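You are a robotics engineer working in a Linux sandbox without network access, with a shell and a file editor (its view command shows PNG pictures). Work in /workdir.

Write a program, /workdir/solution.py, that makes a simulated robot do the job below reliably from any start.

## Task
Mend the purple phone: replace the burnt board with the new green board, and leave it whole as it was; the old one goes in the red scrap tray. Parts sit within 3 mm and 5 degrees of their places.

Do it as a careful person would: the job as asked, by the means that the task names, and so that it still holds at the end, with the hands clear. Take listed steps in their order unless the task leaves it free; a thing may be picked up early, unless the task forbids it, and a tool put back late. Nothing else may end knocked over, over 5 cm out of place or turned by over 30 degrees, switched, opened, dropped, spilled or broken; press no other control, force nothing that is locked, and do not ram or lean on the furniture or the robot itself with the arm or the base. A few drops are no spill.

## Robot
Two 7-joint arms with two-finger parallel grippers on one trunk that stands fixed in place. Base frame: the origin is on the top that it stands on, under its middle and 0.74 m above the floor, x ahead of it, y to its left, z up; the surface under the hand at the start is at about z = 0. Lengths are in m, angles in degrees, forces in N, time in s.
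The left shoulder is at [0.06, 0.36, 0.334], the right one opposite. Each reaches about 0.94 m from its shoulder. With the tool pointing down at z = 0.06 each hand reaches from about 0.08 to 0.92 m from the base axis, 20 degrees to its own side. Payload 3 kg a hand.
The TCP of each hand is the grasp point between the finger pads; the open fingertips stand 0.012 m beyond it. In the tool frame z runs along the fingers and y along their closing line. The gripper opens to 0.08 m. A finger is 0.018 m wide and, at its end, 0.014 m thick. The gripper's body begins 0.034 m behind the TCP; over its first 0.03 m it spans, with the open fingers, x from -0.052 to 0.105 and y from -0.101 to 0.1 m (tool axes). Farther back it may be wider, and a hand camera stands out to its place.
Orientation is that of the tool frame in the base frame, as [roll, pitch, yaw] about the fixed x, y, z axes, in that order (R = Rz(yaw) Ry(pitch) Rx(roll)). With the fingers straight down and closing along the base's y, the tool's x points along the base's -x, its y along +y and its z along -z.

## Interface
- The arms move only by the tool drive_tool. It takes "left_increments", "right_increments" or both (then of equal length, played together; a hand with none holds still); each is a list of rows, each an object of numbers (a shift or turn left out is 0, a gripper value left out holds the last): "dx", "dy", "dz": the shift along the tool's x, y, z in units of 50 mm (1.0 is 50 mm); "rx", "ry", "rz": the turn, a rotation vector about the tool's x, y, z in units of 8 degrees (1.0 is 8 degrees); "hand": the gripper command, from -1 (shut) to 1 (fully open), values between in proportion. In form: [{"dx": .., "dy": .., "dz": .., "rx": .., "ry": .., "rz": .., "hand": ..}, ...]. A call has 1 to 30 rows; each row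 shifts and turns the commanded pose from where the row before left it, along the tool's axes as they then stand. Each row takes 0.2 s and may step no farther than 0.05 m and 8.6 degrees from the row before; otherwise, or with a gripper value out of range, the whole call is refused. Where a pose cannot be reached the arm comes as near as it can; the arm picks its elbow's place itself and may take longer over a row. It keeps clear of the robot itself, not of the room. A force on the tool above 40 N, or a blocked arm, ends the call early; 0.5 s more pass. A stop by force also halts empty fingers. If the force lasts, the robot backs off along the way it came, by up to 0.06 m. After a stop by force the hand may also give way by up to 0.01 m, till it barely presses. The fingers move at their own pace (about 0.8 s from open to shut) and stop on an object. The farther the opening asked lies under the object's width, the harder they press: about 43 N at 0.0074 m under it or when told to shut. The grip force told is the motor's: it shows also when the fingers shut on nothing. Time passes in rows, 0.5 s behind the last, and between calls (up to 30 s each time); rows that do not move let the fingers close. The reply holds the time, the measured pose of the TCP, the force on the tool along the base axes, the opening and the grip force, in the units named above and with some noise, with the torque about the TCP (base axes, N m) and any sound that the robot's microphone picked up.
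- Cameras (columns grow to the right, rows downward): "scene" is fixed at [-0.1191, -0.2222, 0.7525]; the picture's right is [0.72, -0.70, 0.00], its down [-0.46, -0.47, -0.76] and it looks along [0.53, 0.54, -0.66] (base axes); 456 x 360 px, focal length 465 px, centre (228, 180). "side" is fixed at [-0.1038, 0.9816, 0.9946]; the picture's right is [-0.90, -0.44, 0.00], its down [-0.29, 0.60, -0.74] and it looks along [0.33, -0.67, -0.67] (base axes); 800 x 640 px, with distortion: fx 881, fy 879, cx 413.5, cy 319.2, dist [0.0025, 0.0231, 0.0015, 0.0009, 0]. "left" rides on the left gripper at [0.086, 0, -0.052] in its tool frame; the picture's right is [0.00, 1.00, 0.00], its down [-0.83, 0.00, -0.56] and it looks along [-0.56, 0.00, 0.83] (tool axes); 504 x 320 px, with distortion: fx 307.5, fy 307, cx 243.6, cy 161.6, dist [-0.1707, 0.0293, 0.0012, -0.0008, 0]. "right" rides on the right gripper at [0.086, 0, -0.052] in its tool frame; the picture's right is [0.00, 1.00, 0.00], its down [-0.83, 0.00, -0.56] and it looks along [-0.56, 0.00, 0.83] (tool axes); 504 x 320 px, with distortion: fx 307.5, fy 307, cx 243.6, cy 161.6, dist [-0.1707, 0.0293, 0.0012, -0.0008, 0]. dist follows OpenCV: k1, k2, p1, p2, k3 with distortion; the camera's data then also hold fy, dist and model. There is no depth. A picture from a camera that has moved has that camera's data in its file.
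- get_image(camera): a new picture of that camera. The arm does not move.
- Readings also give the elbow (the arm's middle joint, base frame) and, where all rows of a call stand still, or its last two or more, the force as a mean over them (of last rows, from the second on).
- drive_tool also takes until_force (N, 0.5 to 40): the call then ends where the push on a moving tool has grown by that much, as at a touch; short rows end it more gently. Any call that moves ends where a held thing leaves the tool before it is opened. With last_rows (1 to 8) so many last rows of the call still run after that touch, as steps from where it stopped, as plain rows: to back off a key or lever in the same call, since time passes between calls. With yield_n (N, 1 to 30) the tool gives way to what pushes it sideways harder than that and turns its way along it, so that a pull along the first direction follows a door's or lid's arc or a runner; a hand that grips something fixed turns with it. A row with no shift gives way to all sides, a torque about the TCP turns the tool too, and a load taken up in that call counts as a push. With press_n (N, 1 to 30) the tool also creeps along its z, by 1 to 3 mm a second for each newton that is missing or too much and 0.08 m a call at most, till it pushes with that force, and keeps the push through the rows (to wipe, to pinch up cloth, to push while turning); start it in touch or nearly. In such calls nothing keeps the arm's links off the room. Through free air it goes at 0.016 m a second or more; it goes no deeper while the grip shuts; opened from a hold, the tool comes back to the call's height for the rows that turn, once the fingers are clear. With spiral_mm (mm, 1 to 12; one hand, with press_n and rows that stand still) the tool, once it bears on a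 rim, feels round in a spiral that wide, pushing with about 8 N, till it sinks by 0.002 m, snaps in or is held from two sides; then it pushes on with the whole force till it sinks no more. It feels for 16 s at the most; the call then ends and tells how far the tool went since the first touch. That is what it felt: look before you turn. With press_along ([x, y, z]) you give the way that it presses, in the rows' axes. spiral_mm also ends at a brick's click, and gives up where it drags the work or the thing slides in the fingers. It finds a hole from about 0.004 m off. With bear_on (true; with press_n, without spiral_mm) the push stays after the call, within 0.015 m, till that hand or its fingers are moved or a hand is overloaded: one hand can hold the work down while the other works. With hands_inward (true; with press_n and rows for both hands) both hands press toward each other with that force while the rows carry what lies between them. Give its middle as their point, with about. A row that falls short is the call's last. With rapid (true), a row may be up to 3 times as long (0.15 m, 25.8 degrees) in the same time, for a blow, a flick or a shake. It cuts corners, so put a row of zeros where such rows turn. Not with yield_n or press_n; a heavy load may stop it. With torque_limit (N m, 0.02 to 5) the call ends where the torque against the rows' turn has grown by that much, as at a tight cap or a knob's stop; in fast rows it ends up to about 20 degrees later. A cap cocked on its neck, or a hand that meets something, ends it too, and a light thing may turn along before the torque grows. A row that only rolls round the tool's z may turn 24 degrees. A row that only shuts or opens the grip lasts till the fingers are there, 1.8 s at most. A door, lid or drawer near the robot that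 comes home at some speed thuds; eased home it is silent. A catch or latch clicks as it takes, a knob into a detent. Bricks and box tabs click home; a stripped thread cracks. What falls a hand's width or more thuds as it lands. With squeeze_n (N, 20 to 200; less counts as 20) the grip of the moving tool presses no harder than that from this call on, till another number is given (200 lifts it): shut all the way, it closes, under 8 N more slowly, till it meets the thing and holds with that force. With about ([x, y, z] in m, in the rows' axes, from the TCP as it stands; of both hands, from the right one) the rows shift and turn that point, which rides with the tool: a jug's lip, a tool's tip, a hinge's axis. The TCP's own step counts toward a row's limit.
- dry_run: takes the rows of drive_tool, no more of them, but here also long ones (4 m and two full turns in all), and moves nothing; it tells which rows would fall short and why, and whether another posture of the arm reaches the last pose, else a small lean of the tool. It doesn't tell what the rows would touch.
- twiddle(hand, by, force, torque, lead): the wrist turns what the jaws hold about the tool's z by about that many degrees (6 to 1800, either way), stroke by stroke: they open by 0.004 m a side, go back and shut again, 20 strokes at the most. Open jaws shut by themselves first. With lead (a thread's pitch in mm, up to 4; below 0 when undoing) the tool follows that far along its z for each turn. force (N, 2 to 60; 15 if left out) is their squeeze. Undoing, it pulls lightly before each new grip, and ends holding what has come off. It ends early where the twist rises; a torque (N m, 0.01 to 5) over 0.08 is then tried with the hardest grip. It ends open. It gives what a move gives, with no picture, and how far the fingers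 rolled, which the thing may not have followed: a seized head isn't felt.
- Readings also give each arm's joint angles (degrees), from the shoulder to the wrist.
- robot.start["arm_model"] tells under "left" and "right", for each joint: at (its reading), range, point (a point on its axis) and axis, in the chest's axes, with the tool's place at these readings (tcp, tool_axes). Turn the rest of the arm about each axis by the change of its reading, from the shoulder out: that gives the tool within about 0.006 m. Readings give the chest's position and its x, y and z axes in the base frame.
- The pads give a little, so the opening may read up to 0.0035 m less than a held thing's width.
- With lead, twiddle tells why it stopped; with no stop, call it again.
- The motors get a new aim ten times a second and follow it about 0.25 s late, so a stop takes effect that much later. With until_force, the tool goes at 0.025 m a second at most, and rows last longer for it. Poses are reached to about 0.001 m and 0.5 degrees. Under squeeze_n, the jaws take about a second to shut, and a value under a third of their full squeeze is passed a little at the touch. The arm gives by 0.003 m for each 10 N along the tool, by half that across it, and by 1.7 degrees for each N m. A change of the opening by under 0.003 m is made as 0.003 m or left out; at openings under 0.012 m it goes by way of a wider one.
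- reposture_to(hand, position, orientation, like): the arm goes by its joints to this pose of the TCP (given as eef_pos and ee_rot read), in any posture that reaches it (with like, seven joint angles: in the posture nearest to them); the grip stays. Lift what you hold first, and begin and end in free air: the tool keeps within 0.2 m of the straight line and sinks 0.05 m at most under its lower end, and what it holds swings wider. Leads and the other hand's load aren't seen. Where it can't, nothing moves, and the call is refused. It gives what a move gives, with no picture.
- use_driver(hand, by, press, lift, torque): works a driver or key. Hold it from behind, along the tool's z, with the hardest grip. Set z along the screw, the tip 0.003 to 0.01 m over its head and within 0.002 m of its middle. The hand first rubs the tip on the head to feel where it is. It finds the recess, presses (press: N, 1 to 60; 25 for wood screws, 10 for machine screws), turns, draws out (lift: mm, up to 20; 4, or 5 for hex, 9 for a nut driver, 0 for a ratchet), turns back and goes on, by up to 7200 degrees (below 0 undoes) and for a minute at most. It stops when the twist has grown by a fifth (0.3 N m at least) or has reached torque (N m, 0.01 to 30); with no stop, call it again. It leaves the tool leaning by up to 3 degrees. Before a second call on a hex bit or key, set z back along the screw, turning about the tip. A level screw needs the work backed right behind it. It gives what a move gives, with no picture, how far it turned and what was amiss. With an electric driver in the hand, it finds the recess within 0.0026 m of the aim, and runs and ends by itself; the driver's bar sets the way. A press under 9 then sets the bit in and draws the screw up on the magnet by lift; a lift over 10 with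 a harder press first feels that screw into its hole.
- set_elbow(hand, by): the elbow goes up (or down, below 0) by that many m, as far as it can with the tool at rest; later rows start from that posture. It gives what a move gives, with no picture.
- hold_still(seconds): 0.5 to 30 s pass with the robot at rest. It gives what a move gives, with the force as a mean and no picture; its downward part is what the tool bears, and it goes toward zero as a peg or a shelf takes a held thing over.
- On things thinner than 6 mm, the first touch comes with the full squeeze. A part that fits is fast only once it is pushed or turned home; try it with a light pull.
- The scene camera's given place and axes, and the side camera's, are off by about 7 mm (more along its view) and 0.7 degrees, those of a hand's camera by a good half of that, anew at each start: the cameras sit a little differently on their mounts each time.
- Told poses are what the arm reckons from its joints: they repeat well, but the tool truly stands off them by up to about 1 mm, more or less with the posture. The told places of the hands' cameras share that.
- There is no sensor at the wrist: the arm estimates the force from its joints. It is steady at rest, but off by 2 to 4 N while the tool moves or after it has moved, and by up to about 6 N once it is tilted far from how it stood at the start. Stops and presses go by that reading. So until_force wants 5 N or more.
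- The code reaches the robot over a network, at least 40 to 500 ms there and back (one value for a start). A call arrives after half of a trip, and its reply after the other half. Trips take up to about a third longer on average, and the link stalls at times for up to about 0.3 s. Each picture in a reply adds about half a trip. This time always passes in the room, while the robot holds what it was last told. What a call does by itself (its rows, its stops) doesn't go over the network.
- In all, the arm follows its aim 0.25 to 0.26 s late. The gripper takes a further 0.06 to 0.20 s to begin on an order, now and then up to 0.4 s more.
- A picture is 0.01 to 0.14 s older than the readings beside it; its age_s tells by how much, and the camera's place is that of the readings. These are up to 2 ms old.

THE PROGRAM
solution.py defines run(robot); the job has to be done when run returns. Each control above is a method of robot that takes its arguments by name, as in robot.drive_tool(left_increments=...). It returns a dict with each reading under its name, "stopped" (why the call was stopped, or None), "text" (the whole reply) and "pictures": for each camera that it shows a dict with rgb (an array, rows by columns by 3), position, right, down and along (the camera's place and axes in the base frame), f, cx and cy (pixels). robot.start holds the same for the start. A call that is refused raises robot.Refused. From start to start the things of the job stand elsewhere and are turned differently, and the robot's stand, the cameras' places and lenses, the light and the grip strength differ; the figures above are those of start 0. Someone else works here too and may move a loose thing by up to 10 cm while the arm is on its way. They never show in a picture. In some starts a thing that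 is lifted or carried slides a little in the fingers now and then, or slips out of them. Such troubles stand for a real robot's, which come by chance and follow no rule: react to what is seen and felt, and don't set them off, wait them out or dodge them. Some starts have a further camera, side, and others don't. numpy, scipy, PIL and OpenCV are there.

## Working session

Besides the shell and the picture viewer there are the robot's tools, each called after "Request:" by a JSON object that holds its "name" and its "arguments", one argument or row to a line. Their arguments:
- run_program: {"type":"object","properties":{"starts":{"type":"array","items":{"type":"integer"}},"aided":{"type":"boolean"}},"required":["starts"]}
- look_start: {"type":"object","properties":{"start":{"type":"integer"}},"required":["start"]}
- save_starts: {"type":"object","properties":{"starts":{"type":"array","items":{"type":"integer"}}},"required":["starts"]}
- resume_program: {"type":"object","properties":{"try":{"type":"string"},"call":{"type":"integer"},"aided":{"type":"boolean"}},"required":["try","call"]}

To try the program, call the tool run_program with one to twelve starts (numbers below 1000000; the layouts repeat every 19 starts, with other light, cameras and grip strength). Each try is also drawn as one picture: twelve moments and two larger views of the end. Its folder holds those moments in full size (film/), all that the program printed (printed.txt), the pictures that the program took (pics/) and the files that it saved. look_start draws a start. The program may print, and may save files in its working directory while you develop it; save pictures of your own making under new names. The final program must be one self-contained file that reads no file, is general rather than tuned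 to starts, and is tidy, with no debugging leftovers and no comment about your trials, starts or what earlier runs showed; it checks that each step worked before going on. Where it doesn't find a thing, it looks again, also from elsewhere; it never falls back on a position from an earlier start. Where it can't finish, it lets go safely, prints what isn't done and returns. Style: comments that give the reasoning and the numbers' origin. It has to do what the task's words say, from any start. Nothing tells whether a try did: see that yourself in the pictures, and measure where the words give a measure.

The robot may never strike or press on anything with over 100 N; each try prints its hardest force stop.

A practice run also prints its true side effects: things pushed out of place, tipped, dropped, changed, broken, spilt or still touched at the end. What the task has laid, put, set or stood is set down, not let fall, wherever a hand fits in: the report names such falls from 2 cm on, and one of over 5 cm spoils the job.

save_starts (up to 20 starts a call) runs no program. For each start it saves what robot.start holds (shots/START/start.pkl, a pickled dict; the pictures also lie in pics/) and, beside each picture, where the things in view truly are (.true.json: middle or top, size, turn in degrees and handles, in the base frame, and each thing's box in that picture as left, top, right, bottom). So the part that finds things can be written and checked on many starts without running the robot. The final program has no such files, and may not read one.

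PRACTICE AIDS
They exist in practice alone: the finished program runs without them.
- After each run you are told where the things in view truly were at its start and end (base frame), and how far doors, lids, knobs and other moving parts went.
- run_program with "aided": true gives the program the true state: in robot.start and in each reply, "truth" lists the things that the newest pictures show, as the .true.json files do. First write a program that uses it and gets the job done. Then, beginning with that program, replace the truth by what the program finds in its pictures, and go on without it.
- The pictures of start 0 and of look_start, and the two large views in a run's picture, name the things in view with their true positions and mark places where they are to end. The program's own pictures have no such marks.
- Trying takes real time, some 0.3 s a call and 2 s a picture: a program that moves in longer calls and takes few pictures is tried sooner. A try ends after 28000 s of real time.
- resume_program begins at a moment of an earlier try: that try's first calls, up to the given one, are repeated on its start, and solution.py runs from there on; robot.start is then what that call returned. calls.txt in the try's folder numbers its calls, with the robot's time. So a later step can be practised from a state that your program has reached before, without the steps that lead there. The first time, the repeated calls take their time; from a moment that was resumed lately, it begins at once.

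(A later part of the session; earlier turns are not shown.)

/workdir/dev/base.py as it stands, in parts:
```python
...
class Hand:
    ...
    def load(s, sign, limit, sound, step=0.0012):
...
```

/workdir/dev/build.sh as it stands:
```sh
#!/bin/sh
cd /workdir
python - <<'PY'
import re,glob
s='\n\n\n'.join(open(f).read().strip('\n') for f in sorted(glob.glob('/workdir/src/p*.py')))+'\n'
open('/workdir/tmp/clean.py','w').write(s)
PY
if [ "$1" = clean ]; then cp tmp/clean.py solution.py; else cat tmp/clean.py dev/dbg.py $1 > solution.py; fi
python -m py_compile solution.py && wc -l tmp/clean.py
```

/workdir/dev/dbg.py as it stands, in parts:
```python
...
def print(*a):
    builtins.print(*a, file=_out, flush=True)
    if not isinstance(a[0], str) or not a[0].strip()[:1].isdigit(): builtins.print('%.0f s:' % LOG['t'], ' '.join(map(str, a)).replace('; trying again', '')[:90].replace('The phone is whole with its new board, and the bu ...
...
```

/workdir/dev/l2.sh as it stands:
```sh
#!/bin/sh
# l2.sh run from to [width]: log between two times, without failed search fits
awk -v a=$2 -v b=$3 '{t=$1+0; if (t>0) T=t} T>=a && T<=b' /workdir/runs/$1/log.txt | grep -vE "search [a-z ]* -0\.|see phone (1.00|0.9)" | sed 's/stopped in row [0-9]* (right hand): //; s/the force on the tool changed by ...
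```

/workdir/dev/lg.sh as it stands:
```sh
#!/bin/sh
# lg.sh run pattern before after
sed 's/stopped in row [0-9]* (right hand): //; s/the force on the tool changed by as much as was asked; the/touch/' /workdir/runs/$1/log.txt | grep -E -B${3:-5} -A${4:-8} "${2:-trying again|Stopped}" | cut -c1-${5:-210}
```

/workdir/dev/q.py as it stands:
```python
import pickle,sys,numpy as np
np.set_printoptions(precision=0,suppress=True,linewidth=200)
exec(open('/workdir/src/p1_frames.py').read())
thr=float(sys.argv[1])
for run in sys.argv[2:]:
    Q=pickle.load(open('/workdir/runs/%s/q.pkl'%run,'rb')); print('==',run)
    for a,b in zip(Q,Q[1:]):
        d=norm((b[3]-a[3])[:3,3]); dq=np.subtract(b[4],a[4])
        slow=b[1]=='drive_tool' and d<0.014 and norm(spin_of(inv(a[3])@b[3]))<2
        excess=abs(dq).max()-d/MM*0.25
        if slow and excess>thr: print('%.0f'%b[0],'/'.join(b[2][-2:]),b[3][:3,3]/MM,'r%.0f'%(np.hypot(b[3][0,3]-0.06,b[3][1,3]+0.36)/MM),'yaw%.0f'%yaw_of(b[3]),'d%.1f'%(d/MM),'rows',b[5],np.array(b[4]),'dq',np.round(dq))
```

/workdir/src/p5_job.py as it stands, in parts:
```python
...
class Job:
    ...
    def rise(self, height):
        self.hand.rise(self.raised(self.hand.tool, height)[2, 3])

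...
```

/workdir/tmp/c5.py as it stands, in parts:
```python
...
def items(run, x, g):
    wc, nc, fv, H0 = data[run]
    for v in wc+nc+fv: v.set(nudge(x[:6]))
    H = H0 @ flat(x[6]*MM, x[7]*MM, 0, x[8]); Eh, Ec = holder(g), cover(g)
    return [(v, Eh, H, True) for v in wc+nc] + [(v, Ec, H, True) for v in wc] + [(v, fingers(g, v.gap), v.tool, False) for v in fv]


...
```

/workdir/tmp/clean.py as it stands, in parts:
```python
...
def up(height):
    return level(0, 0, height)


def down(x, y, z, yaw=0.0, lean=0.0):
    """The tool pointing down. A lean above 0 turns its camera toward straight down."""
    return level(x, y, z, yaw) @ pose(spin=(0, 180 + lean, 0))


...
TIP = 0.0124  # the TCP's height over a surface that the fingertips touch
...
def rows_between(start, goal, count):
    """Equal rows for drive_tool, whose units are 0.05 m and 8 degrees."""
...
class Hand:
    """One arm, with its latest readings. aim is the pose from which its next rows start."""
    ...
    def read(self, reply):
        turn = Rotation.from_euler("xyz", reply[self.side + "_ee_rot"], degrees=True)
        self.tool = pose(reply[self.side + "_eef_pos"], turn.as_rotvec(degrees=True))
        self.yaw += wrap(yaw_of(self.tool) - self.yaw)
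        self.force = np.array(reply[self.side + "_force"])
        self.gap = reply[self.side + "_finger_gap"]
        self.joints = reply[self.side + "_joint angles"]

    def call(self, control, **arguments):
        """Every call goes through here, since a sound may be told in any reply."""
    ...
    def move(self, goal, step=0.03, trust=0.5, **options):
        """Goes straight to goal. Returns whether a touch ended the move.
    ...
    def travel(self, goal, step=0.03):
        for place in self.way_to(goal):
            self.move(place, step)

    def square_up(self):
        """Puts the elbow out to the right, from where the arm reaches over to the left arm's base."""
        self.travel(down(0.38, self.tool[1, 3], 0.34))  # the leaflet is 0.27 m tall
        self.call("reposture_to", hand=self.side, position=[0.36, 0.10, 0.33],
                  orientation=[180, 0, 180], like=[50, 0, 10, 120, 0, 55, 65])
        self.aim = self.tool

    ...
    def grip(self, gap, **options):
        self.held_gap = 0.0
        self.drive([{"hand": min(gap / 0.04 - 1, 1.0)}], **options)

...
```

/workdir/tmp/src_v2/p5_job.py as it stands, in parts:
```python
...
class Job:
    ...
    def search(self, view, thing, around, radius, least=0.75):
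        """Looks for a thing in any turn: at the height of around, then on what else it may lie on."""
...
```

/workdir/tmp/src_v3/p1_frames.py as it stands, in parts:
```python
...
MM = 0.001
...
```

Request:
{"name": "run_program", "arguments": {
  "starts": [162,163,164,165,166,167,168,169,170],
  "aided": true
}}

```text
start 162: the program ran to its end; ended at 420 s after 340 calls; force stops 0; side effects: none; picture: runs/032_start162/film.png
truly, at the start (base frame, m): new green board middle [0.223, 0.186, 0.016], turned -122.0 degrees; purple back cover middle [0.325, 0.05, 0.035], turned -90.0 degrees; scrap top [0.38, 0.205, 0.004], turned -90.0 degrees; leaflet middle [0.578, -0.042, 0.133], turned -80.0 degrees; red scrap tray middle [0.38, 0.205, 0.01], turned -90.0 degrees; clamped phone middle [0.329, 0.05, 0.019], turned -90.0 degrees
truly, at the end (base frame, m): new green board middle [0.278, 0.048, 0.034], turned -89.0 degrees; purple back cover middle [0.322, 0.048, 0.035], turned -89.0 degrees; burnt board middle [0.382, 0.205, 0.007], turned -90.0 degrees; scrap top [0.38, 0.205, 0.004], turned -90.0 degrees; clamped phone middle [0.326, 0.048, 0.019], turned -89.0 degrees; red scrap tray middle [0.38, 0.205, 0.01], turned -90.0 degrees; port board rest middle [0.221, 0.187, 0.007], turned -122.0 degrees; leaflet middle [0.578, -0.042, 0.133], turned -80.0 degrees; green battery cell middle [0.324, -0.355, 0.013], turned -90.0 degrees; green battery cell middle [0.286, -0.355, 0.013], turned -90.0 degrees; green battery cell middle [0.362, -0.355, 0.013], turned -90.0 degrees; white cell rest middle [0.305, -0.355, 0.003], turned -90.0 degrees; green battery cell middle [0.248, -0.355, 0.013], turned -90.0 degrees
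248 s: battery: it left the fingers
297 s: battery: it has to be gripped anew
415 s: OK

start 163: the program ran to its end; ended at 412 s after 339 calls; force stops 0; side effects: none; picture: runs/032_start163/film.png
truly, at the start (base frame, m): new green board middle [0.245, 0.229, 0.016], turned -94.0 degrees; purple back cover middle [0.325, 0.05, 0.035], turned -90.0 degrees; scrap top [0.371, 0.175, 0.004], turned -170.0 degrees; leaflet middle [0.57, -0.023, 0.133], turned -97.0 degrees; red scrap tray middle [0.371, 0.175, 0.01], turned -170.0 degrees; port board rest middle [0.242, 0.229, 0.007], turned -94.0 degrees; clamped phone middle [0.329, 0.05, 0.019], turned -90.0 degrees
truly, at the end (base frame, m): new green board middle [0.274, 0.048, 0.034], turned -89.0 degrees; purple back cover middle [0.318, 0.048, 0.035], turned -89.0 degrees; burnt board middle [0.373, 0.175, 0.007], turned -170.0 degrees; scrap top [0.371, 0.175, 0.004], turned -170.0 degrees; clamped phone middle [0.322, 0.048, 0.019], turned -90.0 degrees; red scrap tray middle [0.371, 0.175, 0.01], turned -170.0 degrees; port board rest middle [0.242, 0.229, 0.007], turned -94.0 degrees; leaflet middle [0.57, -0.023, 0.133], turned -97.0 degrees; green battery cell middle [0.324, -0.355, 0.013], turned -90.0 degrees; green battery cell middle [0.286, -0.355, 0.013], turned -90.0 degrees; green battery cell middle [0.362, -0.355, 0.013], turned -90.0 degrees; white cell rest middle [0.305, -0.355, 0.003], turned -90.0 degrees; green battery cell middle [0.248, -0.355, 0.013], turned -90.0 degrees
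283 s: battery: the fingers did not get round it
407 s: OK

start 164: the program ran to its end; ended at 337 s after 285 calls; force stops 1, the hardest at 40 N; side effects: none; picture: runs/032_start164/film.png
truly, at the start (base frame, m): new green board middle [0.247, 0.19, 0.016], turned -89.0 degrees; purple back cover middle [0.325, 0.05, 0.035], turned -90.0 degrees; scrap top [0.38, 0.205, 0.004], turned -90.0 degrees; leaflet middle [0.594, 0.144, 0.133], turned -83.0 degrees; clamped phone middle [0.329, 0.05, 0.019], turned -90.0 degrees; green battery cell middle [0.362, -0.355, 0.013], turned -90.0 degrees; red scrap tray middle [0.38, 0.205, 0.01], turned -90.0 degrees; green battery cell middle [0.324, -0.355, 0.013], turned -90.0 degrees; leaflet middle [0.619, -0.53, 0.133], turned -90.0 degrees; white cell rest middle [0.305, -0.355, 0.003], turned -90.0 degrees; green battery cell middle [0.286, -0.355, 0.013], turned -90.0 degrees
truly, at the end (base frame, m): new green board middle [0.28, 0.049, 0.034], turned -89.0 degrees; purple back cover middle [0.324, 0.049, 0.035], turned -90.0 degrees; burnt board middle [0.38, 0.205, 0.007], turned -90.0 degrees; scrap top [0.38, 0.205, 0.004], turned -90.0 degrees; clamped phone middle [0.328, 0.049, 0.019], turned -90.0 degrees; port board rest middle [0.245, 0.19, 0.007], turned -89.0 degrees; red scrap tray middle [0.38, 0.205, 0.01], turned -90.0 degrees; leaflet middle [0.594, 0.144, 0.133], turned -83.0 degrees; green battery cell middle [0.324, -0.355, 0.013], turned -90.0 degrees; green battery cell middle [0.286, -0.355, 0.013], turned -90.0 degrees; green battery cell middle [0.362, -0.355, 0.013], turned -90.0 degrees; white cell rest middle [0.305, -0.355, 0.003], turned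 -90.0 degrees
139 s: LIMIT ['lay_aside', 'set_down']
332 s: OK

start 165: the program ran to its end; ended at 364 s after 290 calls; force stops 0; side effects: none; picture: runs/032_start165/film.png
truly, at the start (base frame, m): new green board middle [0.209, 0.169, 0.016], turned -110.0 degrees; purple back cover middle [0.325, 0.05, 0.035], turned -90.0 degrees; scrap top [0.38, 0.205, 0.004], turned -90.0 degrees; leaflet middle [0.579, -0.024, 0.133], turned -92.0 degrees; red scrap tray middle [0.38, 0.205, 0.01], turned -90.0 degrees
truly, at the end (base frame, m): new green board middle [0.281, 0.049, 0.034], turned -90.0 degrees; purple back cover middle [0.325, 0.05, 0.035], turned -90.0 degrees; burnt board middle [0.381, 0.205, 0.007], turned -90.0 degrees; scrap top [0.38, 0.206, 0.004], turned -90.0 degrees; clamped phone middle [0.329, 0.05, 0.019], turned -90.0 degrees; red scrap tray middle [0.38, 0.206, 0.01], turned -90.0 degrees; port board rest middle [0.207, 0.169, 0.007], turned -110.0 degrees; leaflet middle [0.579, -0.024, 0.133], turned -92.0 degrees; green battery cell middle [0.324, -0.355, 0.013], turned -90.0 degrees; green battery cell middle [0.286, -0.355, 0.013], turned -90.0 degrees; green battery cell middle [0.362, -0.355, 0.013], turned -90.0 degrees; white cell rest middle [0.305, -0.355, 0.003], turned -90.0 degrees; green battery cell middle [0.248, -0.355, 0.013], turned -90.0 degrees
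359 s: OK

start 166: the program ran to its end; ended at 420 s after 306 calls; force stops 0; side effects: none; picture: runs/032_start166/film.png
truly, at the start (base frame, m): new green board middle [0.276, 0.197, 0.016], turned -83.0 degrees; purple back cover middle [0.325, 0.05, 0.035], turned -90.0 degrees; scrap top [0.38, 0.205, 0.004], turned -90.0 degrees; leaflet middle [0.606, 0.017, 0.133], turned -85.0 degrees; red scrap tray middle [0.38, 0.205, 0.01], turned -90.0 degrees; clamped phone middle [0.329, 0.05, 0.019], turned -90.0 degrees; port board rest middle [0.274, 0.197, 0.007], turned -83.0 degrees; green battery cell middle [0.362, -0.355, 0.013], turned -90.0 degrees
truly, at the end (base frame, m): new green board middle [0.278, 0.048, 0.034], turned -89.0 degrees; purple back cover middle [0.322, 0.048, 0.035], turned -89.0 degrees; burnt board middle [0.381, 0.205, 0.007], turned -90.0 degrees; scrap top [0.38, 0.205, 0.004], turned -90.0 degrees; clamped phone middle [0.326, 0.048, 0.019], turned -89.0 degrees; port board rest middle [0.274, 0.197, 0.007], turned -83.0 degrees; red scrap tray middle [0.38, 0.205, 0.01], turned -90.0 degrees; leaflet middle [0.606, 0.017, 0.133], turned -85.0 degrees; green battery cell middle [0.324, -0.355, 0.013], turned -90.0 degrees; green battery cell middle [0.286, -0.355, 0.013], turned -90.0 degrees; green battery cell middle [0.362, -0.355, 0.013], turned -90.0 degrees; white cell rest middle [0.305, -0.355, 0.003], turned -90.0 degrees; green battery cell middle [0.248, -0.355, 0.013], turned -90.0 degrees
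414 s: OK

start 167: the program ran to its end; ended at 403 s after 315 calls; force stops 0; side effects: none; picture: runs/032_start167/film.png
truly, at the start (base frame, m): new green board middle [0.272, 0.305, 0.016], turned -115.0 degrees; purple back cover middle [0.325, 0.1, 0.035], turned -90.0 degrees; scrap top [0.38, 0.255, 0.004], turned -90.0 degrees; leaflet middle [0.591, 0.223, 0.133], turned -91.0 degrees; clamped phone middle [0.329, 0.1, 0.019], turned -90.0 degrees; red scrap tray middle [0.38, 0.255, 0.01], turned -90.0 degrees; port board rest middle [0.27, 0.306, 0.007], turned -115.0 degrees
truly, at the end (base frame, m): new green board middle [0.28, 0.099, 0.034], turned -89.0 degrees; purple back cover middle [0.324, 0.099, 0.035], turned -90.0 degrees; burnt board middle [0.38, 0.256, 0.007], turned -90.0 degrees; scrap top [0.38, 0.255, 0.004], turned -90.0 degrees; clamped phone middle [0.328, 0.099, 0.019], turned -90.0 degrees; red scrap tray middle [0.38, 0.255, 0.01], turned -90.0 degrees; port board rest middle [0.27, 0.306, 0.007], turned -115.0 degrees; leaflet middle [0.591, 0.223, 0.133], turned -91.0 degrees; green battery cell middle [0.324, -0.305, 0.013], turned -90.0 degrees; green battery cell middle [0.286, -0.305, 0.013], turned -90.0 degrees; green battery cell middle [0.362, -0.305, 0.013], turned -90.0 degrees; white cell rest middle [0.305, -0.305, 0.003], turned -90.0 degrees; green battery cell middle [0.248, -0.305, 0.013], turned -90.0 degrees
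398 s: OK

start 168: the program ran to its end; ended at 359 s after 331 calls; force stops 0; side effects: none; picture: runs/032_start168/film.png
truly, at the start (base frame, m): new green board middle [0.166, 0.218, 0.016], turned -89.0 degrees; purple back cover middle [0.275, 0.1, 0.035], turned -90.0 degrees; scrap top [0.33, 0.255, 0.004], turned -90.0 degrees; leaflet middle [0.569, 0.176, 0.133], turned -91.0 degrees; red scrap tray middle [0.33, 0.255, 0.01], turned -90.0 degrees; clamped phone middle [0.279, 0.1, 0.019], turned -90.0 degrees
truly, at the end (base frame, m): new green board middle [0.231, 0.099, 0.034], turned -90.0 degrees; purple back cover middle [0.275, 0.099, 0.035], turned -90.0 degrees; burnt board middle [0.33, 0.255, 0.007], turned -90.0 degrees; scrap top [0.33, 0.256, 0.004], turned -90.0 degrees; clamped phone middle [0.279, 0.099, 0.019], turned -90.0 degrees; port board rest middle [0.164, 0.218, 0.007], turned -89.0 degrees; red scrap tray middle [0.33, 0.256, 0.01], turned -90.0 degrees; leaflet middle [0.569, 0.176, 0.133], turned -91.0 degrees; green battery cell middle [0.312, -0.305, 0.013], turned -90.0 degrees
185 s: new board: it has to be gripped anew
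354 s: OK

start 169: the program ran to its end; ended at 344 s after 287 calls; force stops 0; side effects: none; picture: runs/032_start169/film.png
truly, at the start (base frame, m): new green board middle [0.292, 0.204, 0.016], turned -79.0 degrees; purple back cover middle [0.325, 0.05, 0.035], turned -90.0 degrees; scrap top [0.38, 0.205, 0.004], turned -90.0 degrees; leaflet middle [0.552, 0.034, 0.133], turned -93.0 degrees; red scrap tray middle [0.38, 0.205, 0.01], turned -90.0 degrees; port board rest middle [0.289, 0.203, 0.007], turned -79.0 degrees
truly, at the end (base frame, m): new green board middle [0.281, 0.05, 0.034], turned -89.0 degrees; purple back cover middle [0.325, 0.05, 0.035], turned -90.0 degrees; burnt board middle [0.381, 0.206, 0.007], turned -90.0 degrees; scrap top [0.38, 0.206, 0.004], turned -90.0 degrees; clamped phone middle [0.329, 0.05, 0.019], turned -90.0 degrees; leaflet middle [0.552, 0.034, 0.133], turned -93.0 degrees; port board rest middle [0.289, 0.203, 0.007], turned -79.0 degrees; red scrap tray middle [0.38, 0.206, 0.01], turned -90.0 degrees; green battery cell middle [0.324, -0.355, 0.013], turned -90.0 degrees; green battery cell middle [0.362, -0.355, 0.013], turned -90.0 degrees; green battery cell middle [0.286, -0.355, 0.013], turned -90.0 degrees; white cell rest middle [0.305, -0.355, 0.003], turned -90.0 degrees; green battery cell middle [0.248, -0.355, 0.013], turned -90.0 degrees
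339 s: OK

start 170: the program ran to its end; ended at 394 s after 296 calls; force stops 0; side effects: none; picture: runs/032_start170/film.png
truly, at the start (base frame, m): new green board middle [0.283, 0.231, 0.016], turned -112.0 degrees; purple back cover middle [0.325, 0.05, 0.035], turned -90.0 degrees; scrap top [0.38, 0.205, 0.004], turned -90.0 degrees; leaflet middle [0.586, 0.052, 0.133], turned -93.0 degrees; red scrap tray middle [0.38, 0.205, 0.01], turned -90.0 degrees; port board rest middle [0.281, 0.232, 0.007], turned -112.0 degrees; clamped phone middle [0.329, 0.05, 0.019], turned -90.0 degrees; green battery cell middle [0.362, -0.355, 0.013], turned -90.0 degrees
truly, at the end (base frame, m): new green board middle [0.281, 0.049, 0.034], turned -89.0 degrees; purple back cover middle [0.325, 0.05, 0.035], turned -90.0 degrees; burnt board middle [0.381, 0.206, 0.007], turned -90.0 degrees; scrap top [0.38, 0.206, 0.004], turned -90.0 degrees; clamped phone middle [0.329, 0.05, 0.019], turned -90.0 degrees; red scrap tray middle [0.38, 0.206, 0.01], turned -90.0 degrees; port board rest middle [0.281, 0.232, 0.007], turned -112.0 degrees; leaflet middle [0.586, 0.052, 0.133], turned -93.0 degrees; green battery cell middle [0.324, -0.355, 0.013], turned -90.0 degrees; green battery cell middle [0.286, -0.355, 0.013], turned -90.0 degrees; green battery cell middle [0.362, -0.355, 0.013], turned -90.0 degrees; white cell rest middle [0.305, -0.355, 0.003], turned -90.0 degrees; green battery cell middle [0.248, -0.355, 0.013], turned -90.0 degrees
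388 s: OK
```

```bash
cd /workdir; dev/l2.sh 032_start164 125 152 200; echo; dev/l2.sh 032_start163 100 135 200; echo ...; dev/l2.sh 032_start163 268 325 200; echo; dev/l2.sh 032_start162 240 305 200; python dev/ins.py 32;  python dev/q.py 4 032_start16{2,3,4,5,6,7,8,9} 032_start170 | cut -c1-190
```

```text
 126.3 #24 see phone 0.89 [324.8 49.9 -0.4 yaw 0.1 tilt 0.0] T ([0.329, 0.05, 0.019], 0.0, 0)
 130.5 heard: pop -> open 4
 131.3 #25 take see speaker 0.97 [280.9 50.2 42.7 yaw 0.3 tilt 0.2] T ([0.281, 0.05, 0.046], 0.0, 0)
 131.3 gap 47.0 hold [-6.1 0.1 -0.8 0. 0. -0. ] F [-0.5 1.4 -1.3]
 131.3 LAY_ASIDE speaker
 133.7 #26 lay_aside/carry see speaker 0.90 [269.8 -69.2 43.0 yaw -0.1 tilt 0.2] T ([0.27, -0.07, 0.046], 0.0, 0)
LIMIT ['lay_aside', 'set_down']
 139.2 stop: the force on the tool passed its limit at 40 N (the readin [267.7 -70.4 12.4 yaw -0.2 tilt 0.2] F [ 0.1 2.4 -0.4] gap 0.047
 139.2 release at [267.7 -70.4 12.4 yaw -0.2 tilt 0.2] part-seat [ -12. -120.3 -31.8 0.2 0.1 -0.2] hold [-5.9 -0.1 -0.9 0. -0. -0.1]
 143.2 #27 lay_aside/set_down see speaker 1.00 [269.7 -70.1 -0.0 yaw -0.2 tilt 0.0] T ([0.27, -0.071, 0.002], 0.0, 0)
 143.2 TAKE burnt board

 104.8 heard: pop -> open 3
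 105.6 #20 take see battery 0.98 [319.3 48.8 42.3 yaw 0.1 tilt 0.3] T ([0.319, 0.049, 0.046], 0.0, 0)
 105.6 gap 42.8 hold [-0.1 0.1 0.1 -0. 0.1 0. ] F [ 1.8 0.6 -0.3]
 105.6 LAY_ASIDE battery
 108.2 #21 lay_aside/carry see battery 0.90 [389.8 -75.9 43.9 yaw 0.2 tilt 0.4] T ([0.39, -0.075, 0.048], 0.0, 0)
 114.2 stop: touch [389.8 -74.6 13.0 yaw 0.2 tilt 0.2] F [-0.4 -0.7 -0.7] gap 0.0428
 114.2 release at [389.8 -74.6 13.0 yaw 0.2 tilt 0.2] part-seat [ 70.2 -124. -31.9 0.2 -0.1 0. ] hold [-0.2 -0.1 0.1 -0. -0.2 -0. ]
 118.2 #22 lay_aside/set_down see battery 1.00 [389.5 -75.0 -0.3 yaw 0.1 tilt 0.0] T ([0.39, -0.074, 0.003], 0.0, 0)
 118.2 TAKE speaker
 131.2 heard: pop -> open 4
 132.0 #25 take see speaker 1.00 [281.0 48.8 42.3 yaw 0.0 tilt 0.1] T ([0.281, 0.049, 0.045], 0.0, 0)
 132.0 gap 47.3 hold [-6.3 0.1 -0.3 -0.1 0. 0.3] F [ 1.6 1. -0.4]
 132.0 LAY_ASIDE speaker
 134.2 #26 lay_aside/carry see speaker 0.94 [270.6 -70.0 43.1 yaw -0.0 tilt 0.1] T ([0.27, -0.07, 0.046], 0.0, 0)
...
 268.6 press 30 from z 50.5 -0.2:[0, 0, 1] -0.3:[0, 0, 4] -0.4:[-1, 0, 6] -0.5:[0, 0, 11] -1.4:[-1, -1, 12] -1.4:[2, 1, 3]
 272.0 #46 insert/press_home see speaker 0.91 [274.7 47.6 31.6 yaw 1.2 tilt 0.0] T ([0.275, 0.048, 0.035], 1.0, 0)
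 272.0 TAKE battery
 276.7 #47 see battery 1.00 [389.8 -74.9 -0.5 yaw 0.1 tilt 0.0] T ([0.39, -0.074, 0.003], 0.0, 0)
 283.2 stop: touch [389.6 -74.7 18.8 yaw -0.0 tilt 0.2] F [ 0. -0.2 0.4] gap 0.0588
 283.2 #48 see battery -0.21 [388.8 -74.0 -0.5 yaw 0.2 tilt 0.0] d T ([0.365, -0.092, 0.003], -2.0, 0)
battery: the fingers did not get round it; trying again
 286.2 HUNT battery
 291.4 #49 hunt see phone -0.40 [321.3 49.6 -0.5 yaw 0.5 tilt 0.0] d T ([0.322, 0.048, 0.019], 0.0, 0)
 291.4 #49 hunt search battery 0.91 [364.7 -92.9 -0.2 yaw -2.1 tilt 0.0] T ([0.365, -0.093, 0.003], -2.0, 0)
 291.4 TAKE battery
 307.9 #51 see battery 1.00 [364.9 -93.3 -0.6 yaw -2.1 tilt 0.0] T ([0.365, -0.093, 0.003], -2.0, 0)
 314.5 #52 see battery 1.00 [365.0 -93.3 -0.6 yaw -2.1 tilt 0.0] T ([0.365, -0.093, 0.003], -2.0, 0)
 317.5 #53 take see battery 0.93 [364.6 -93.5 43.7 yaw -2.2 tilt 0.2] T ([0.364, -0.093, 0.048], -2.0, 0)
 317.5 gap 42.8 hold [-0.1 0.1 0. -0. 0.1 -0.2] F [ 1.5 0.3 -0.7]
 317.5 INSERT battery
 320.0 #54 insert/line_up/carry see battery 0.98 [311.8 48.2 43.1 yaw 0.7 tilt 0.1] T ([0.312, 0.049, 0.047], 1.0, 0)
 322.2 #55 insert/line_up see battery 0.98 [313.0 47.3 40.3 yaw 0.6 tilt 0.3] T ([0.313, 0.048, 0.044], 1.0, 0)

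 242.7 #46 see battery 1.00 [390.1 -69.5 -0.4 yaw 0.2 tilt 0.0] T ([0.39, -0.07, 0.003], 0.0, 0)
 245.8 #47 take see battery 0.96 [390.1 -69.7 44.1 yaw 0.3 tilt 0.4] T ([0.39, -0.07, 0.047], 0.0, 0)
 245.8 gap 42.8 hold [ 0.1 -0. -0.2 0. 0.2 -0.1] F [ 0.9 -0.4 -1.7]
 245.8 INSERT battery
 247.6 stop: the held thing left the tool; the commanded pose is now the [340.9 10.6 57.3 yaw 0.6 tilt 0.3] F [ 0.7 0.5 -1.6] gap 0.0241
battery: it left the fingers; trying again
 249.5 HUNT battery
 255.0 #48 hunt search battery 0.89 [356.1 -20.5 10.1 yaw 0.7 tilt 27.2] T ([0.357, -0.022, 0.013], 1.0, 27)
 255.0 TAKE battery
 255.0 grasp [ 0.3 -0. 13.3] turn 90 rel tilt 0 tool [356.5 -26.6 21.9 yaw 90.8 tilt 27.2] room 0.015 bite 5.3
 274.0 #50 see battery 1.00 [355.9 -19.2 10.4 yaw 1.0 tilt 27.2] T ([0.357, -0.022, 0.013], 1.0, 27)
 274.0 grasp [ 0.3 -0. 13.3] turn 90 rel tilt 0 tool [356.3 -25.3 22.2 yaw 91.1 tilt 27.2] room 0.015 bite 5.3
 280.6 #51 see battery 0.78 [356.0 -18.4 10.7 yaw 1.0 tilt 27.2] T ([0.357, -0.022, 0.013], 1.0, 27)
 284.4 #52 take see battery 0.72 [354.5 -18.4 50.2 yaw 0.6 tilt 27.3] T ([0.355, -0.022, 0.053], 1.0, 27)
 284.4 gap 59.8 hold [ 0.1 0.3 0. -0.2 -0.2 90.3] F [ 0.8 -0.6 -2.8]
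 284.4 INSERT battery
 284.4 LAY_ASIDE battery
 287.1 #53 insert/lay_aside/carry see battery 0.80 [389.4 -75.0 44.1 yaw 0.4 tilt 0.1] T ([0.39, -0.077, 0.048], 0.0, 0)
 293.0 stop: touch [390.8 -73.5 12.8 yaw 89.8 tilt 0.2] F [ 0.9 0.3 -0.5] gap 0.0598
 293.0 release at [390.8 -73.5 12.8 yaw 89.8 tilt 0.2] part-seat [ 72.2 -124.1 -32.5 -0. 0. -1. ] hold [ 0.9 0.2 0. -0.2 -0. 90. ]
 297.4 #54 insert/lay_aside/set_down see battery 1.00 [390.0 -74.9 -0.3 yaw -0.1 tilt 0.0] T ([0.391, -0.076, 0.003], 0.0, 0)
battery: it has to be gripped anew; trying again
 298.7 HUNT battery
new board 9 touch ok [0.04 0.31 1.32] [0.3  0.26 0.55] min [-0.4 -0.2 -0.1] max [0.6 0.6 1.9] | final [-0.06  0.01  0.19] [0.41 0.15 0.25]
speaker 9 touch ok [-0.11  0.16  1.2 ] [0.4  0.35 0.32] min [-0.9 -0.6  0.5] max [0.3 0.5 1.6] | final [-0.31 -0.07  0.67] [0.42 0.55 0.5 ]
battery 9 touch ok [0.13 0.23 1.47] [0.16 0.22 0.23] min [-0.2 -0.2  1. ] max [0.4 0.5 1.8] | final [-0.1  -0.06  0.13] [0.18 0.13 0.26]
aerial 9 touch ok [0.15 0.2  1.6 ] [0.22 0.29 0.17] min [-0.3 -0.4  1.3] max [0.5 0.7 1.8] | final [-0.02 -0.04  0.31] [0.31 0.18 0.18]
     032_start164 [1.  0.8 6. ] 0.3 
back cover 9 touch ok [0.2  0.09 1.07] [0.3  0.21 0.41] min [-0.2 -0.3  0. ] max [0.9 0.4 1.4] | final [ 0.09 -0.08 -0.08] [0.2  0.14 0.17]
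== 032_start162
== 032_start163
== 032_start164
== 032_start165
== 032_start166
== 032_start167
== 032_start168
== 032_start169
== 032_start170
```

```bash
cd /workdir; dev/lg.sh 032_start164 "INSERT aerial" 0 14 200; python - <<'E'
import pickle,numpy as np
np.set_printoptions(precision=1,suppress=True,linewidth=200)
exec(open('/workdir/src/p1_frames.py').read())
Q=pickle.load(open('/workdir/runs/032_start164/q.pkl','rb'))
for q in Q:
    if 131<q[0]<141 or 268<q[0]<292: print('%.1f'%q[0],q[1],q[2][-1:],q[3][:3,3]/MM,np.array(q[4]),q[5],(q[6] or '')[:400] if q[6] and 'limit' in q[6] else bool(q[6]))
E
```

```text
 273.8 INSERT aerial
 276.1   #54 insert/line_up/carry see aerial 0.96 [275.5 49.6 43.0 yaw 0.2 tilt 0.1] d [ 0.1  0.  -0.  -0.   0.  -0. ] T ([0.276, 0.049, 0.047], 0.0, 0)
 276.1   #54 insert/line_up/carry see phone 0.98 [324.4 49.8 -0.6 yaw 0.5 tilt 0.0] d [-0.4  0.3  0.1 -0.   0.   0.1] T ([0.328, 0.049, 0.019], 0.0, 0)
 278.1   #55 insert/line_up see aerial 0.90 [275.2 48.9 38.6 yaw 0.7 tilt 0.1] d [ 0.3 -0.  -0.1  0.   0.1 -0. ] T ([0.275, 0.049, 0.042], 1.0, 0)
 278.1   #55 insert/line_up see phone 0.98 [324.8 49.6 -0.5 yaw 0.4 tilt 0.0] d [ 0.4 -0.2  0.1 -0.   0.  -0.1] T ([0.328, 0.049, 0.019], 0.0, 0)
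 281.6     stop: touch  [275.9 50.2 50.6 yaw 0.4 tilt 0.2] F [-0.2  2.4  0.4] gap 0.0522
 282.4   #56 insert/line_up/carry see aerial 0.96 [275.3 48.7 42.7 yaw 0.3 tilt 0.2] d [-0.2  0.   0.1 -0.  -0.1 -0. ] T ([0.276, 0.048, 0.047], 0.0, 0)
 282.4   #56 insert/line_up/carry see phone 0.98 [324.3 49.5 -0.5 yaw 0.3 tilt 0.0] d [-0.5 -0.1 -0.  -0.  -0.  -0.1] T ([0.328, 0.049, 0.019], 0.0, 0)
 284.6   #57 insert/line_up see aerial 0.90 [274.8 49.6 39.3 yaw 0.2 tilt 0.3] d [ 0.1 -0.  -0.   0.   0.  -0. ] T ([0.275, 0.049, 0.043], 0.0, 0)
 284.6   #57 insert/line_up see phone 0.98 [324.4 49.6 -0.5 yaw 0.3 tilt 0.0] d [ 0.1  0.2  0.  -0.  -0.   0. ] T ([0.328, 0.049, 0.019], 0.0, 0)
 289.1     stop: touch [274.7 49.3 46.3 yaw 0.7 tilt 0.2] F [-0.2  1.7  0. ] gap 0.0522
 294.3     heard: snap -> open 1
 295.4     press 24 from z 46.3 -0.1:[2, 0, 1] -0.1:[0, 0, 4] -0.2:[-1, -2, 7] -0.2:[0, -3, 12] -0.3:[0, -1, 13] -1.4:[0, -2, 14] -1.4:[1, 2, 6]
 295.4     release at [274.7 49.0 44.9 yaw 0.8 tilt 0.1] part-seat [-0.2 -0.4  0.3  0.1  0.1  0.3] hold [ 0.  -0.1  0.1 -0.  -0.1  0.2]
 299.0   #58 insert/press_home see phone 1.00 [324.4 49.7 -0.5 yaw 0.4 tilt 0.0] d [ 0.   0.   0.  -0.   0.   0.1] T ([0.328, 0.049, 0.019], 0.0, 0)
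131.3 drive_tool ['rise'] [278.6  50.   55.6] [ 49.1  19.9  10.8 142.9 -11.3  17.8  69.7] 1 False
133.7 drive_tool ['carry'] [267.7 -69.6  55.8] [ 41.4   9.9  10.1 162.3 -10.6   7.9  62. ] 7 False
136.0 drive_tool ['lower'] [268.2 -70.   20.1] [ 48.2  18.3   2.2 160.1 -15.4   1.5  65.8] 2 False
139.2 drive_tool ['lower'] [267.7 -70.4  12.4] [ 49.5  20.    0.9 159.6 -15.6   0.3  66.1] 16 stopped in row 13 (right hand): the force on the tool passed its limit at 40 N (the readings are from after the stop); the commanded pose is now the measured one
140.3 drive_tool ['release'] [267.7 -70.5  12.4] [ 49.5  20.    0.9 159.6 -15.6   0.3  66.1] 1 False
268.9 drive_tool ['approach'] [315.7 -69.   19.1] [ 42.8  20.3   3.1 155.1 -11.8   4.7  57.1] 4 False
270.8 drive_tool ['approach'] [315.6 -69.5  13.7] [ 43.3  21.4   2.5 154.8 -12.    3.9  57.3] 6 False
272.1 drive_tool ['take'] [315.7 -69.5  13.9] [ 43.3  21.4   2.5 154.8 -12.    3.9  57.3] 1 False
273.8 drive_tool ['take'] [315.5 -69.6  57.8] [ 38.7  12.    8.  157.2  -8.2  10.9  54.3] 5 False
276.1 drive_tool ['carry'] [275.7  49.4  57.3] [ 51.5  19.3   9.  143.5  -9.5  17.6  68.8] 7 False
277.2 drive_tool ['line_up'] [275.4  50.1  57.3] [ 51.5  19.4   9.1 143.3  -9.6  17.7  68.4] 1 False
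278.1 drive_tool ['line_up'] [274.8  48.7  52.7] [ 51.7  20.    8.8 143.5 -10.   16.9  68.7] 1 False
279.2 drive_tool ['insert'] [275.4  49.9  52.9] [ 52.1  20.1   8.4 143.1 -10.2  17.3  69.3] 1 False
281.6 drive_tool ['lower'] [275.9  50.2  50.6] [ 52.2  20.5   8.2 142.9 -10.3  17.1  69.4] 13 True
282.4 drive_tool ['carry'] [275.4  48.7  56.9] [ 51.8  19.3   8.7 143.5  -9.8  17.8  69. ] 1 False
283.6 drive_tool ['line_up'] [274.2  49.2  58.1] [ 51.4  19.1   9.2 143.8  -9.3  17.3  68.6] 1 False
284.6 drive_tool ['line_up'] [274.8  49.4  53.5] [ 51.6  19.9   8.9 143.5  -9.6  16.8  68.7] 2 False
285.9 drive_tool ['insert'] [273.9  49.3  52.9] [ 52.2  20.    8.4 143.3 -10.1  17.3  69.4] 1 False
289.1 drive_tool ['lower'] [274.7  49.3  46.3] [ 52.1  21.2   8.4 142.9 -10.3  16.5  69. ] 13 True
290.0 drive_tool ['press'] [274.4  49.1  46.2] [ 52.2  21.2   8.3 143.  -10.4  16.3  69.1] 1 False
290.8 drive_tool ['press'] [274.6  49.3  46.2] [ 52.1  21.2   8.3 143.  -10.3  16.4  69.1] 1 False
291.7 drive_tool ['press'] [274.7  49.4  46.1] [ 52.2  21.2   8.3 143.  -10.3  16.4  69.1] 1 False
```

```bash
cd /workdir; cat > tmp/touch.py <<'E'
def run(robot):
    job = Job(robot); hand = job.hand
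    Hand(robot, "left").travel(down(0.33, 0.66, 0.36)); hand.square_up()
    hand.grip(0.047)
    out = {}
    for rep in range(12):
        for x, y in ((268, -70), (205, 50), (315, -72), (280, -55)):
            hand.travel(down(0.281, 0.05, 0.06))
            goal = down(x*MM, y*MM, TIP)
            hand.travel(up(0.045) @ goal, step=0.02)
            if hand.aim[2, 3] > goal[2, 3] + 0.01: hand.move(up(0.008) @ goal, until_force=8)
            r = hand.call('drive_tool', right_increments=rows_between(hand.aim, up(-0.005) @ goal, 16), until_force=8)
            hand.aim = hand.tool
            m = re.search(r'limit at (\d+)', r['stopped'] or '')
            out.setdefault((x, y), []).append(m.group(1) if m else '.' if r['stopped'] else 'x')
            if rep == 0: builtins.print(x, y, hand.joints, hand.tool[:3,3]/MM)
            hand.rise(0.06)
    for k, v in out.items(): builtins.print(k, ' '.join(v))
E
dev/build.sh tmp/touch.py
```

```text
1371 tmp/clean.py
```

Request:
{"name": "run_program", "arguments": {
  "starts": [164,157],
  "aided": true
}}

```text
start 164: the program ran to its end; ended at 528 s after 248 calls; force stops 0; side effects: none; picture: runs/033_start164/film.png
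truly, at the start (base frame, m): new green board middle [0.247, 0.19, 0.016], turned -89.0 degrees; purple back cover middle [0.325, 0.05, 0.035], turned -90.0 degrees; scrap top [0.38, 0.205, 0.004], turned -90.0 degrees; leaflet middle [0.594, 0.144, 0.133], turned -83.0 degrees; clamped phone middle [0.329, 0.05, 0.019], turned -90.0 degrees; green battery cell middle [0.362, -0.355, 0.013], turned -90.0 degrees; red scrap tray middle [0.38, 0.205, 0.01], turned -90.0 degrees; green battery cell middle [0.324, -0.355, 0.013], turned -90.0 degrees; leaflet middle [0.619, -0.53, 0.133], turned -90.0 degrees; white cell rest middle [0.305, -0.355, 0.003], turned -90.0 degrees; green battery cell middle [0.286, -0.355, 0.013], turned -90.0 degrees
truly, at the end (base frame, m): new green board middle [0.247, 0.19, 0.016], turned -89.0 degrees; purple back cover middle [0.325, 0.05, 0.035], turned -90.0 degrees; scrap top [0.38, 0.205, 0.004], turned -90.0 degrees; clamped phone middle [0.329, 0.05, 0.019], turned -90.0 degrees; port board rest middle [0.245, 0.19, 0.007], turned -89.0 degrees; red scrap tray middle [0.38, 0.205, 0.01], turned -90.0 degrees; green battery cell middle [0.286, -0.355, 0.013], turned -90.0 degrees; green battery cell middle [0.248, -0.355, 0.013], turned -90.0 degrees; green battery cell middle [0.324, -0.355, 0.013], turned -90.0 degrees; white cell rest middle [0.305, -0.355, 0.003], turned -90.0 degrees; green battery cell middle [0.362, -0.355, 0.013], turned -90.0 degrees; leaflet middle [0.594, 0.144, 0.133], turned -83.0 degrees
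268 -70 [51.1, 19.9, 0.2, 159.8, -12.2, 0.3, 63.5] [268.1 -70.5  12.4]
205 50 [63.1, 25.0, 4.8, 146.1, -12.9, 9.2, 80.3] [204.9  50.8  12.5]
315 -72 [44.4, 21.5, 1.7, 155.0, -10.4, 3.5, 56.4] [314.8 -71.3  12.4]
280 -55 [50.0, 21.0, 1.4, 156.5, -11.6, 2.6, 62.9] [280.3 -54.9  12.3]
(268, -70) . . . . . . . . . . . .
(205, 50) . . . . . . . . . . . .
(315, -72) . . . . . . . . . . . .
(280, -55) . . . . . . . . . . . .

start 157: the program ran to its end; ended at 556 s after 247 calls; force stops 0; side effects: none; picture: runs/033_start157/film.png
truly, at the start (base frame, m): new green board middle [0.271, 0.258, 0.016], turned -74.0 degrees; purple back cover middle [0.325, 0.05, 0.035], turned -90.0 degrees; scrap top [0.38, 0.205, 0.004], turned -90.0 degrees; leaflet middle [0.595, 0.101, 0.133], turned -82.0 degrees; red scrap tray middle [0.38, 0.205, 0.01], turned -90.0 degrees; port board rest middle [0.269, 0.257, 0.007], turned -74.0 degrees; clamped phone middle [0.329, 0.05, 0.019], turned -90.0 degrees; green battery cell middle [0.362, -0.355, 0.013], turned -90.0 degrees
truly, at the end (base frame, m): new green board middle [0.271, 0.258, 0.016], turned -74.0 degrees; purple back cover middle [0.325, 0.05, 0.035], turned -90.0 degrees; scrap top [0.38, 0.205, 0.004], turned -90.0 degrees; clamped phone middle [0.329, 0.05, 0.019], turned -90.0 degrees; red scrap tray middle [0.38, 0.205, 0.01], turned -90.0 degrees; green battery cell middle [0.286, -0.355, 0.013], turned -90.0 degrees; green battery cell middle [0.248, -0.355, 0.013], turned -90.0 degrees; white cell rest middle [0.305, -0.355, 0.003], turned -90.0 degrees; port board rest middle [0.269, 0.257, 0.007], turned -74.0 degrees; leaflet middle [0.595, 0.101, 0.133], turned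 -82.0 degrees
268 -70 [51.2, 19.9, 0.2, 159.8, -11.9, 0.3, 63.3] [267.5 -70.6  12.2]
205 50 [63.2, 25.0, 4.8, 146.2, -12.8, 9.2, 80.1] [205.1  50.3  12.3]
315 -72 [44.4, 21.5, 1.7, 155.0, -10.2, 3.5, 56.1] [315.2 -71.5  12.5]
280 -55 [50.1, 21.0, 1.4, 156.5, -11.4, 2.6, 62.8] [280.  -54.8  12.3]
(268, -70) . . . . . . . . . . . .
(205, 50) . . . . . . . . . . . .
(315, -72) . . . . . . . . . . . .
(280, -55) . . . . . . . . . . . .
```

```bash
cd /workdir; awk 'length>100{print FILENAME":"FNR": "length": "$0}' src/p*.py; python -m pyflakes tmp/clean.py 2>&1 | head; python - <<'E'
import re
s=open('/workdir/tmp/clean.py').read()
for n in re.findall(r'def (\w+)',s)+re.findall(r'^([A-Z_]+) =',s,re.M)+list(set(re.findall(r'self\.(\w+)',s))):
    if len(re.findall(r'\b'+n+r'\b',s))<2: print('unused',n)
E
cat dev/drop.py
```

```text
src/p2_shapes.py:39: 101:         self.edges = np.vstack([self.edges, np.r_[np.multiply(place, MM), tangent, step, drop * MM]])
src/p2_shapes.py:114: 102:     """Its ends are left out, as they mirror their surroundings: lens and grille stand in for them."""
src/p3_vision.py:29: 101:         return np.stack([lens["f"] * u + lens["cx"], lens.get("fy", lens["f"]) * v + lens["cy"]], -1)
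src/p3_vision.py:156: 103:             best = max(best, refine([view], shape, frame @ level(shift * MM, 0), spread), key=score_of)
src/p3_vision.py:224: 104:         rough = [refine([view], shape, start @ lean, ASKEW, WIDE) for start in starts for lean in leans]
src/p3_vision.py:249: 108:     return seen.any() and (np.ptp(colour) < 10 or has_hue(view.colours(points)[seen], colour).mean() > 0.35)
src/p3_vision.py:285: 102:             found += [(view, shape, view.tool), (view, phone, frame @ level(*shift * MM, numbers[6]))]
src/p4_hand.py:32: 101:     """Points on the hand's underside, in the tool frame, as it closes from width + room to width."""
src/p4_hand.py:100: 102:             rows = max(norm((goal - self.aim)[:3, 3]) / step, norm(spin_of(inv(self.aim) @ goal)) / 7)
src/p4_hand.py:101: 103:             if self.drive(rows_between(self.aim, goal, int(np.clip(np.ceil(rows), 1, 30))), **options):
src/p4_hand.py:111: 102:         """The poses on the way to goal: up, round by the side that the wrist allows, across, down."""
src/p4_hand.py:126: 102:         """Puts the elbow out to the right, from where the arm reaches over to the left arm's base."""
src/p5_job.py:31: 102:     home is its seat's x and z in the holder's frame, and spot the x from the robot and the y from the
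src/p5_job.py:32: 113:     holder at which it is best laid aside. grasp and pull are the TCP's x and z in its own frame: at z = 13.6 the
src/p5_job.py:64: 109:                 cost = (turn != 0) + (turn == 270) + abs(lean) / 40 + abs(roll) / 12 + min(abs(slide), 7) / 7
src/p5_job.py:131: 104:         """Measures a thing near where it is expected. Returns the agreement, or 0 if it's not there."""
src/p5_job.py:209: 102:         """Notes where the first views show bare mat, and how far back it reaches beside the phone."""
src/p5_job.py:266: 102:         """Brings the open fingers round a part. Returns the grasp, or None if it needs another go."""
src/p5_job.py:300: 101:         if (there or not part.seated) and deep and close_to(hand.tool, part.frame @ grasp, 0.002, 3):
src/p5_job.py:358: 101:         """Slides a part that leaves the fingers no room into the open, under the shut fingertips."""
src/p5_job.py:372: 101:         """Pulls a part out of its catch. While that holds, the arm's give keeps it short of its aim.
src/p5_job.py:467: 101:         places = [self.tray.frame @ level(0, 0, 0.004, turn) @ level(-0.007, 0) for turn in (0, 180)]
src/p5_job.py:476: 106:         return self.over_tray(part) and part.frame[2, 3] < self.mat() + 0.008 and tilt_of(part.frame) < 12
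src/p5_job.py:522: 101:             if not self.held_well() or close_to(part.frame, up(0.009) @ self.seat(part), 0.002, 1.5):
src/p5_job.py:535: 101:         """Checks a part that was put in, and presses on it with shut fingers till it has snapped."""
src/p5_job.py:561: 102:         """Takes a part and puts it somewhere. After any trouble it goes on from where the part is."""
src/p5_job.py:594: 103:         steps += [("put the burnt board in the scrap tray", partial(self.shift, self.old, self.scrap))]
python3.13: No module named pyflakes

# dev: lets go of each part once per carry, at a random point of the way
import zlib
LAST = 99
STEPS = range(99)
DROP = dict(rng=None, done=set(), n=0)
_carry = Job.carry
def carry(self, frame):
    h, part = self.hand, self.held
    if DROP['rng'] is None: DROP['rng'] = np.random.default_rng(zlib.crc32(self.survey[0].rgb.tobytes()))
    key = (part.name, self.step_no); rng = DROP['rng']
    if key not in DROP['done'] and self.step_no in STEPS:
        DROP['done'].add(key)
        goal = self.raised(at_height(frame, self.mat() + CARRY) @ inv(self.hold), CARRY)
        d = norm((goal - h.aim)[:3, 3]); n = int(np.ceil(max(d/0.02, norm(spin_of(inv(h.aim) @ goal))/7)))
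        if n < 25 and d > 0.05:
            far = rng.uniform(0.02, 0.13)
            far = far if rng.random() < 0.5 or self.step_no < 6 else d - far + 0.02
            k = int(np.clip(round(far/d*n), 1, n))
            rows = rows_between(h.aim, goal, n)[:k + 1]
            rows[max(k - 1, 0)]['hand'] = min((h.gap + 0.02)/0.04 - 1, 1)
            h.held_gap = 0.0
            h.call('drive_tool', right_increments=rows); h.aim = h.tool
            r = h.call('get_image', camera='scene')
            tr = [(t['centre'], t['yaw']+90, t['tilt']) for t in r['truth'] if TRUE[part.name] in t['name']]
            rel = [(np.round((np.array(c) - self.holder.frame[:3, 3])/MM).astype(int).tolist(), y, t) for c, y, t in tr]
            say('DROP', part.name, rel)
            raise Trouble('dropped %s' % rel)
    return _carry(self, frame)
Job.carry = carry
_shift = Job.shift
Job.step_no = 0
def shift(self, part, put):
    self.step_no += 1
    if self.step_no > LAST: raise Stuck('end of test')
    return _shift(self, part, put)
Job.shift = shift
```

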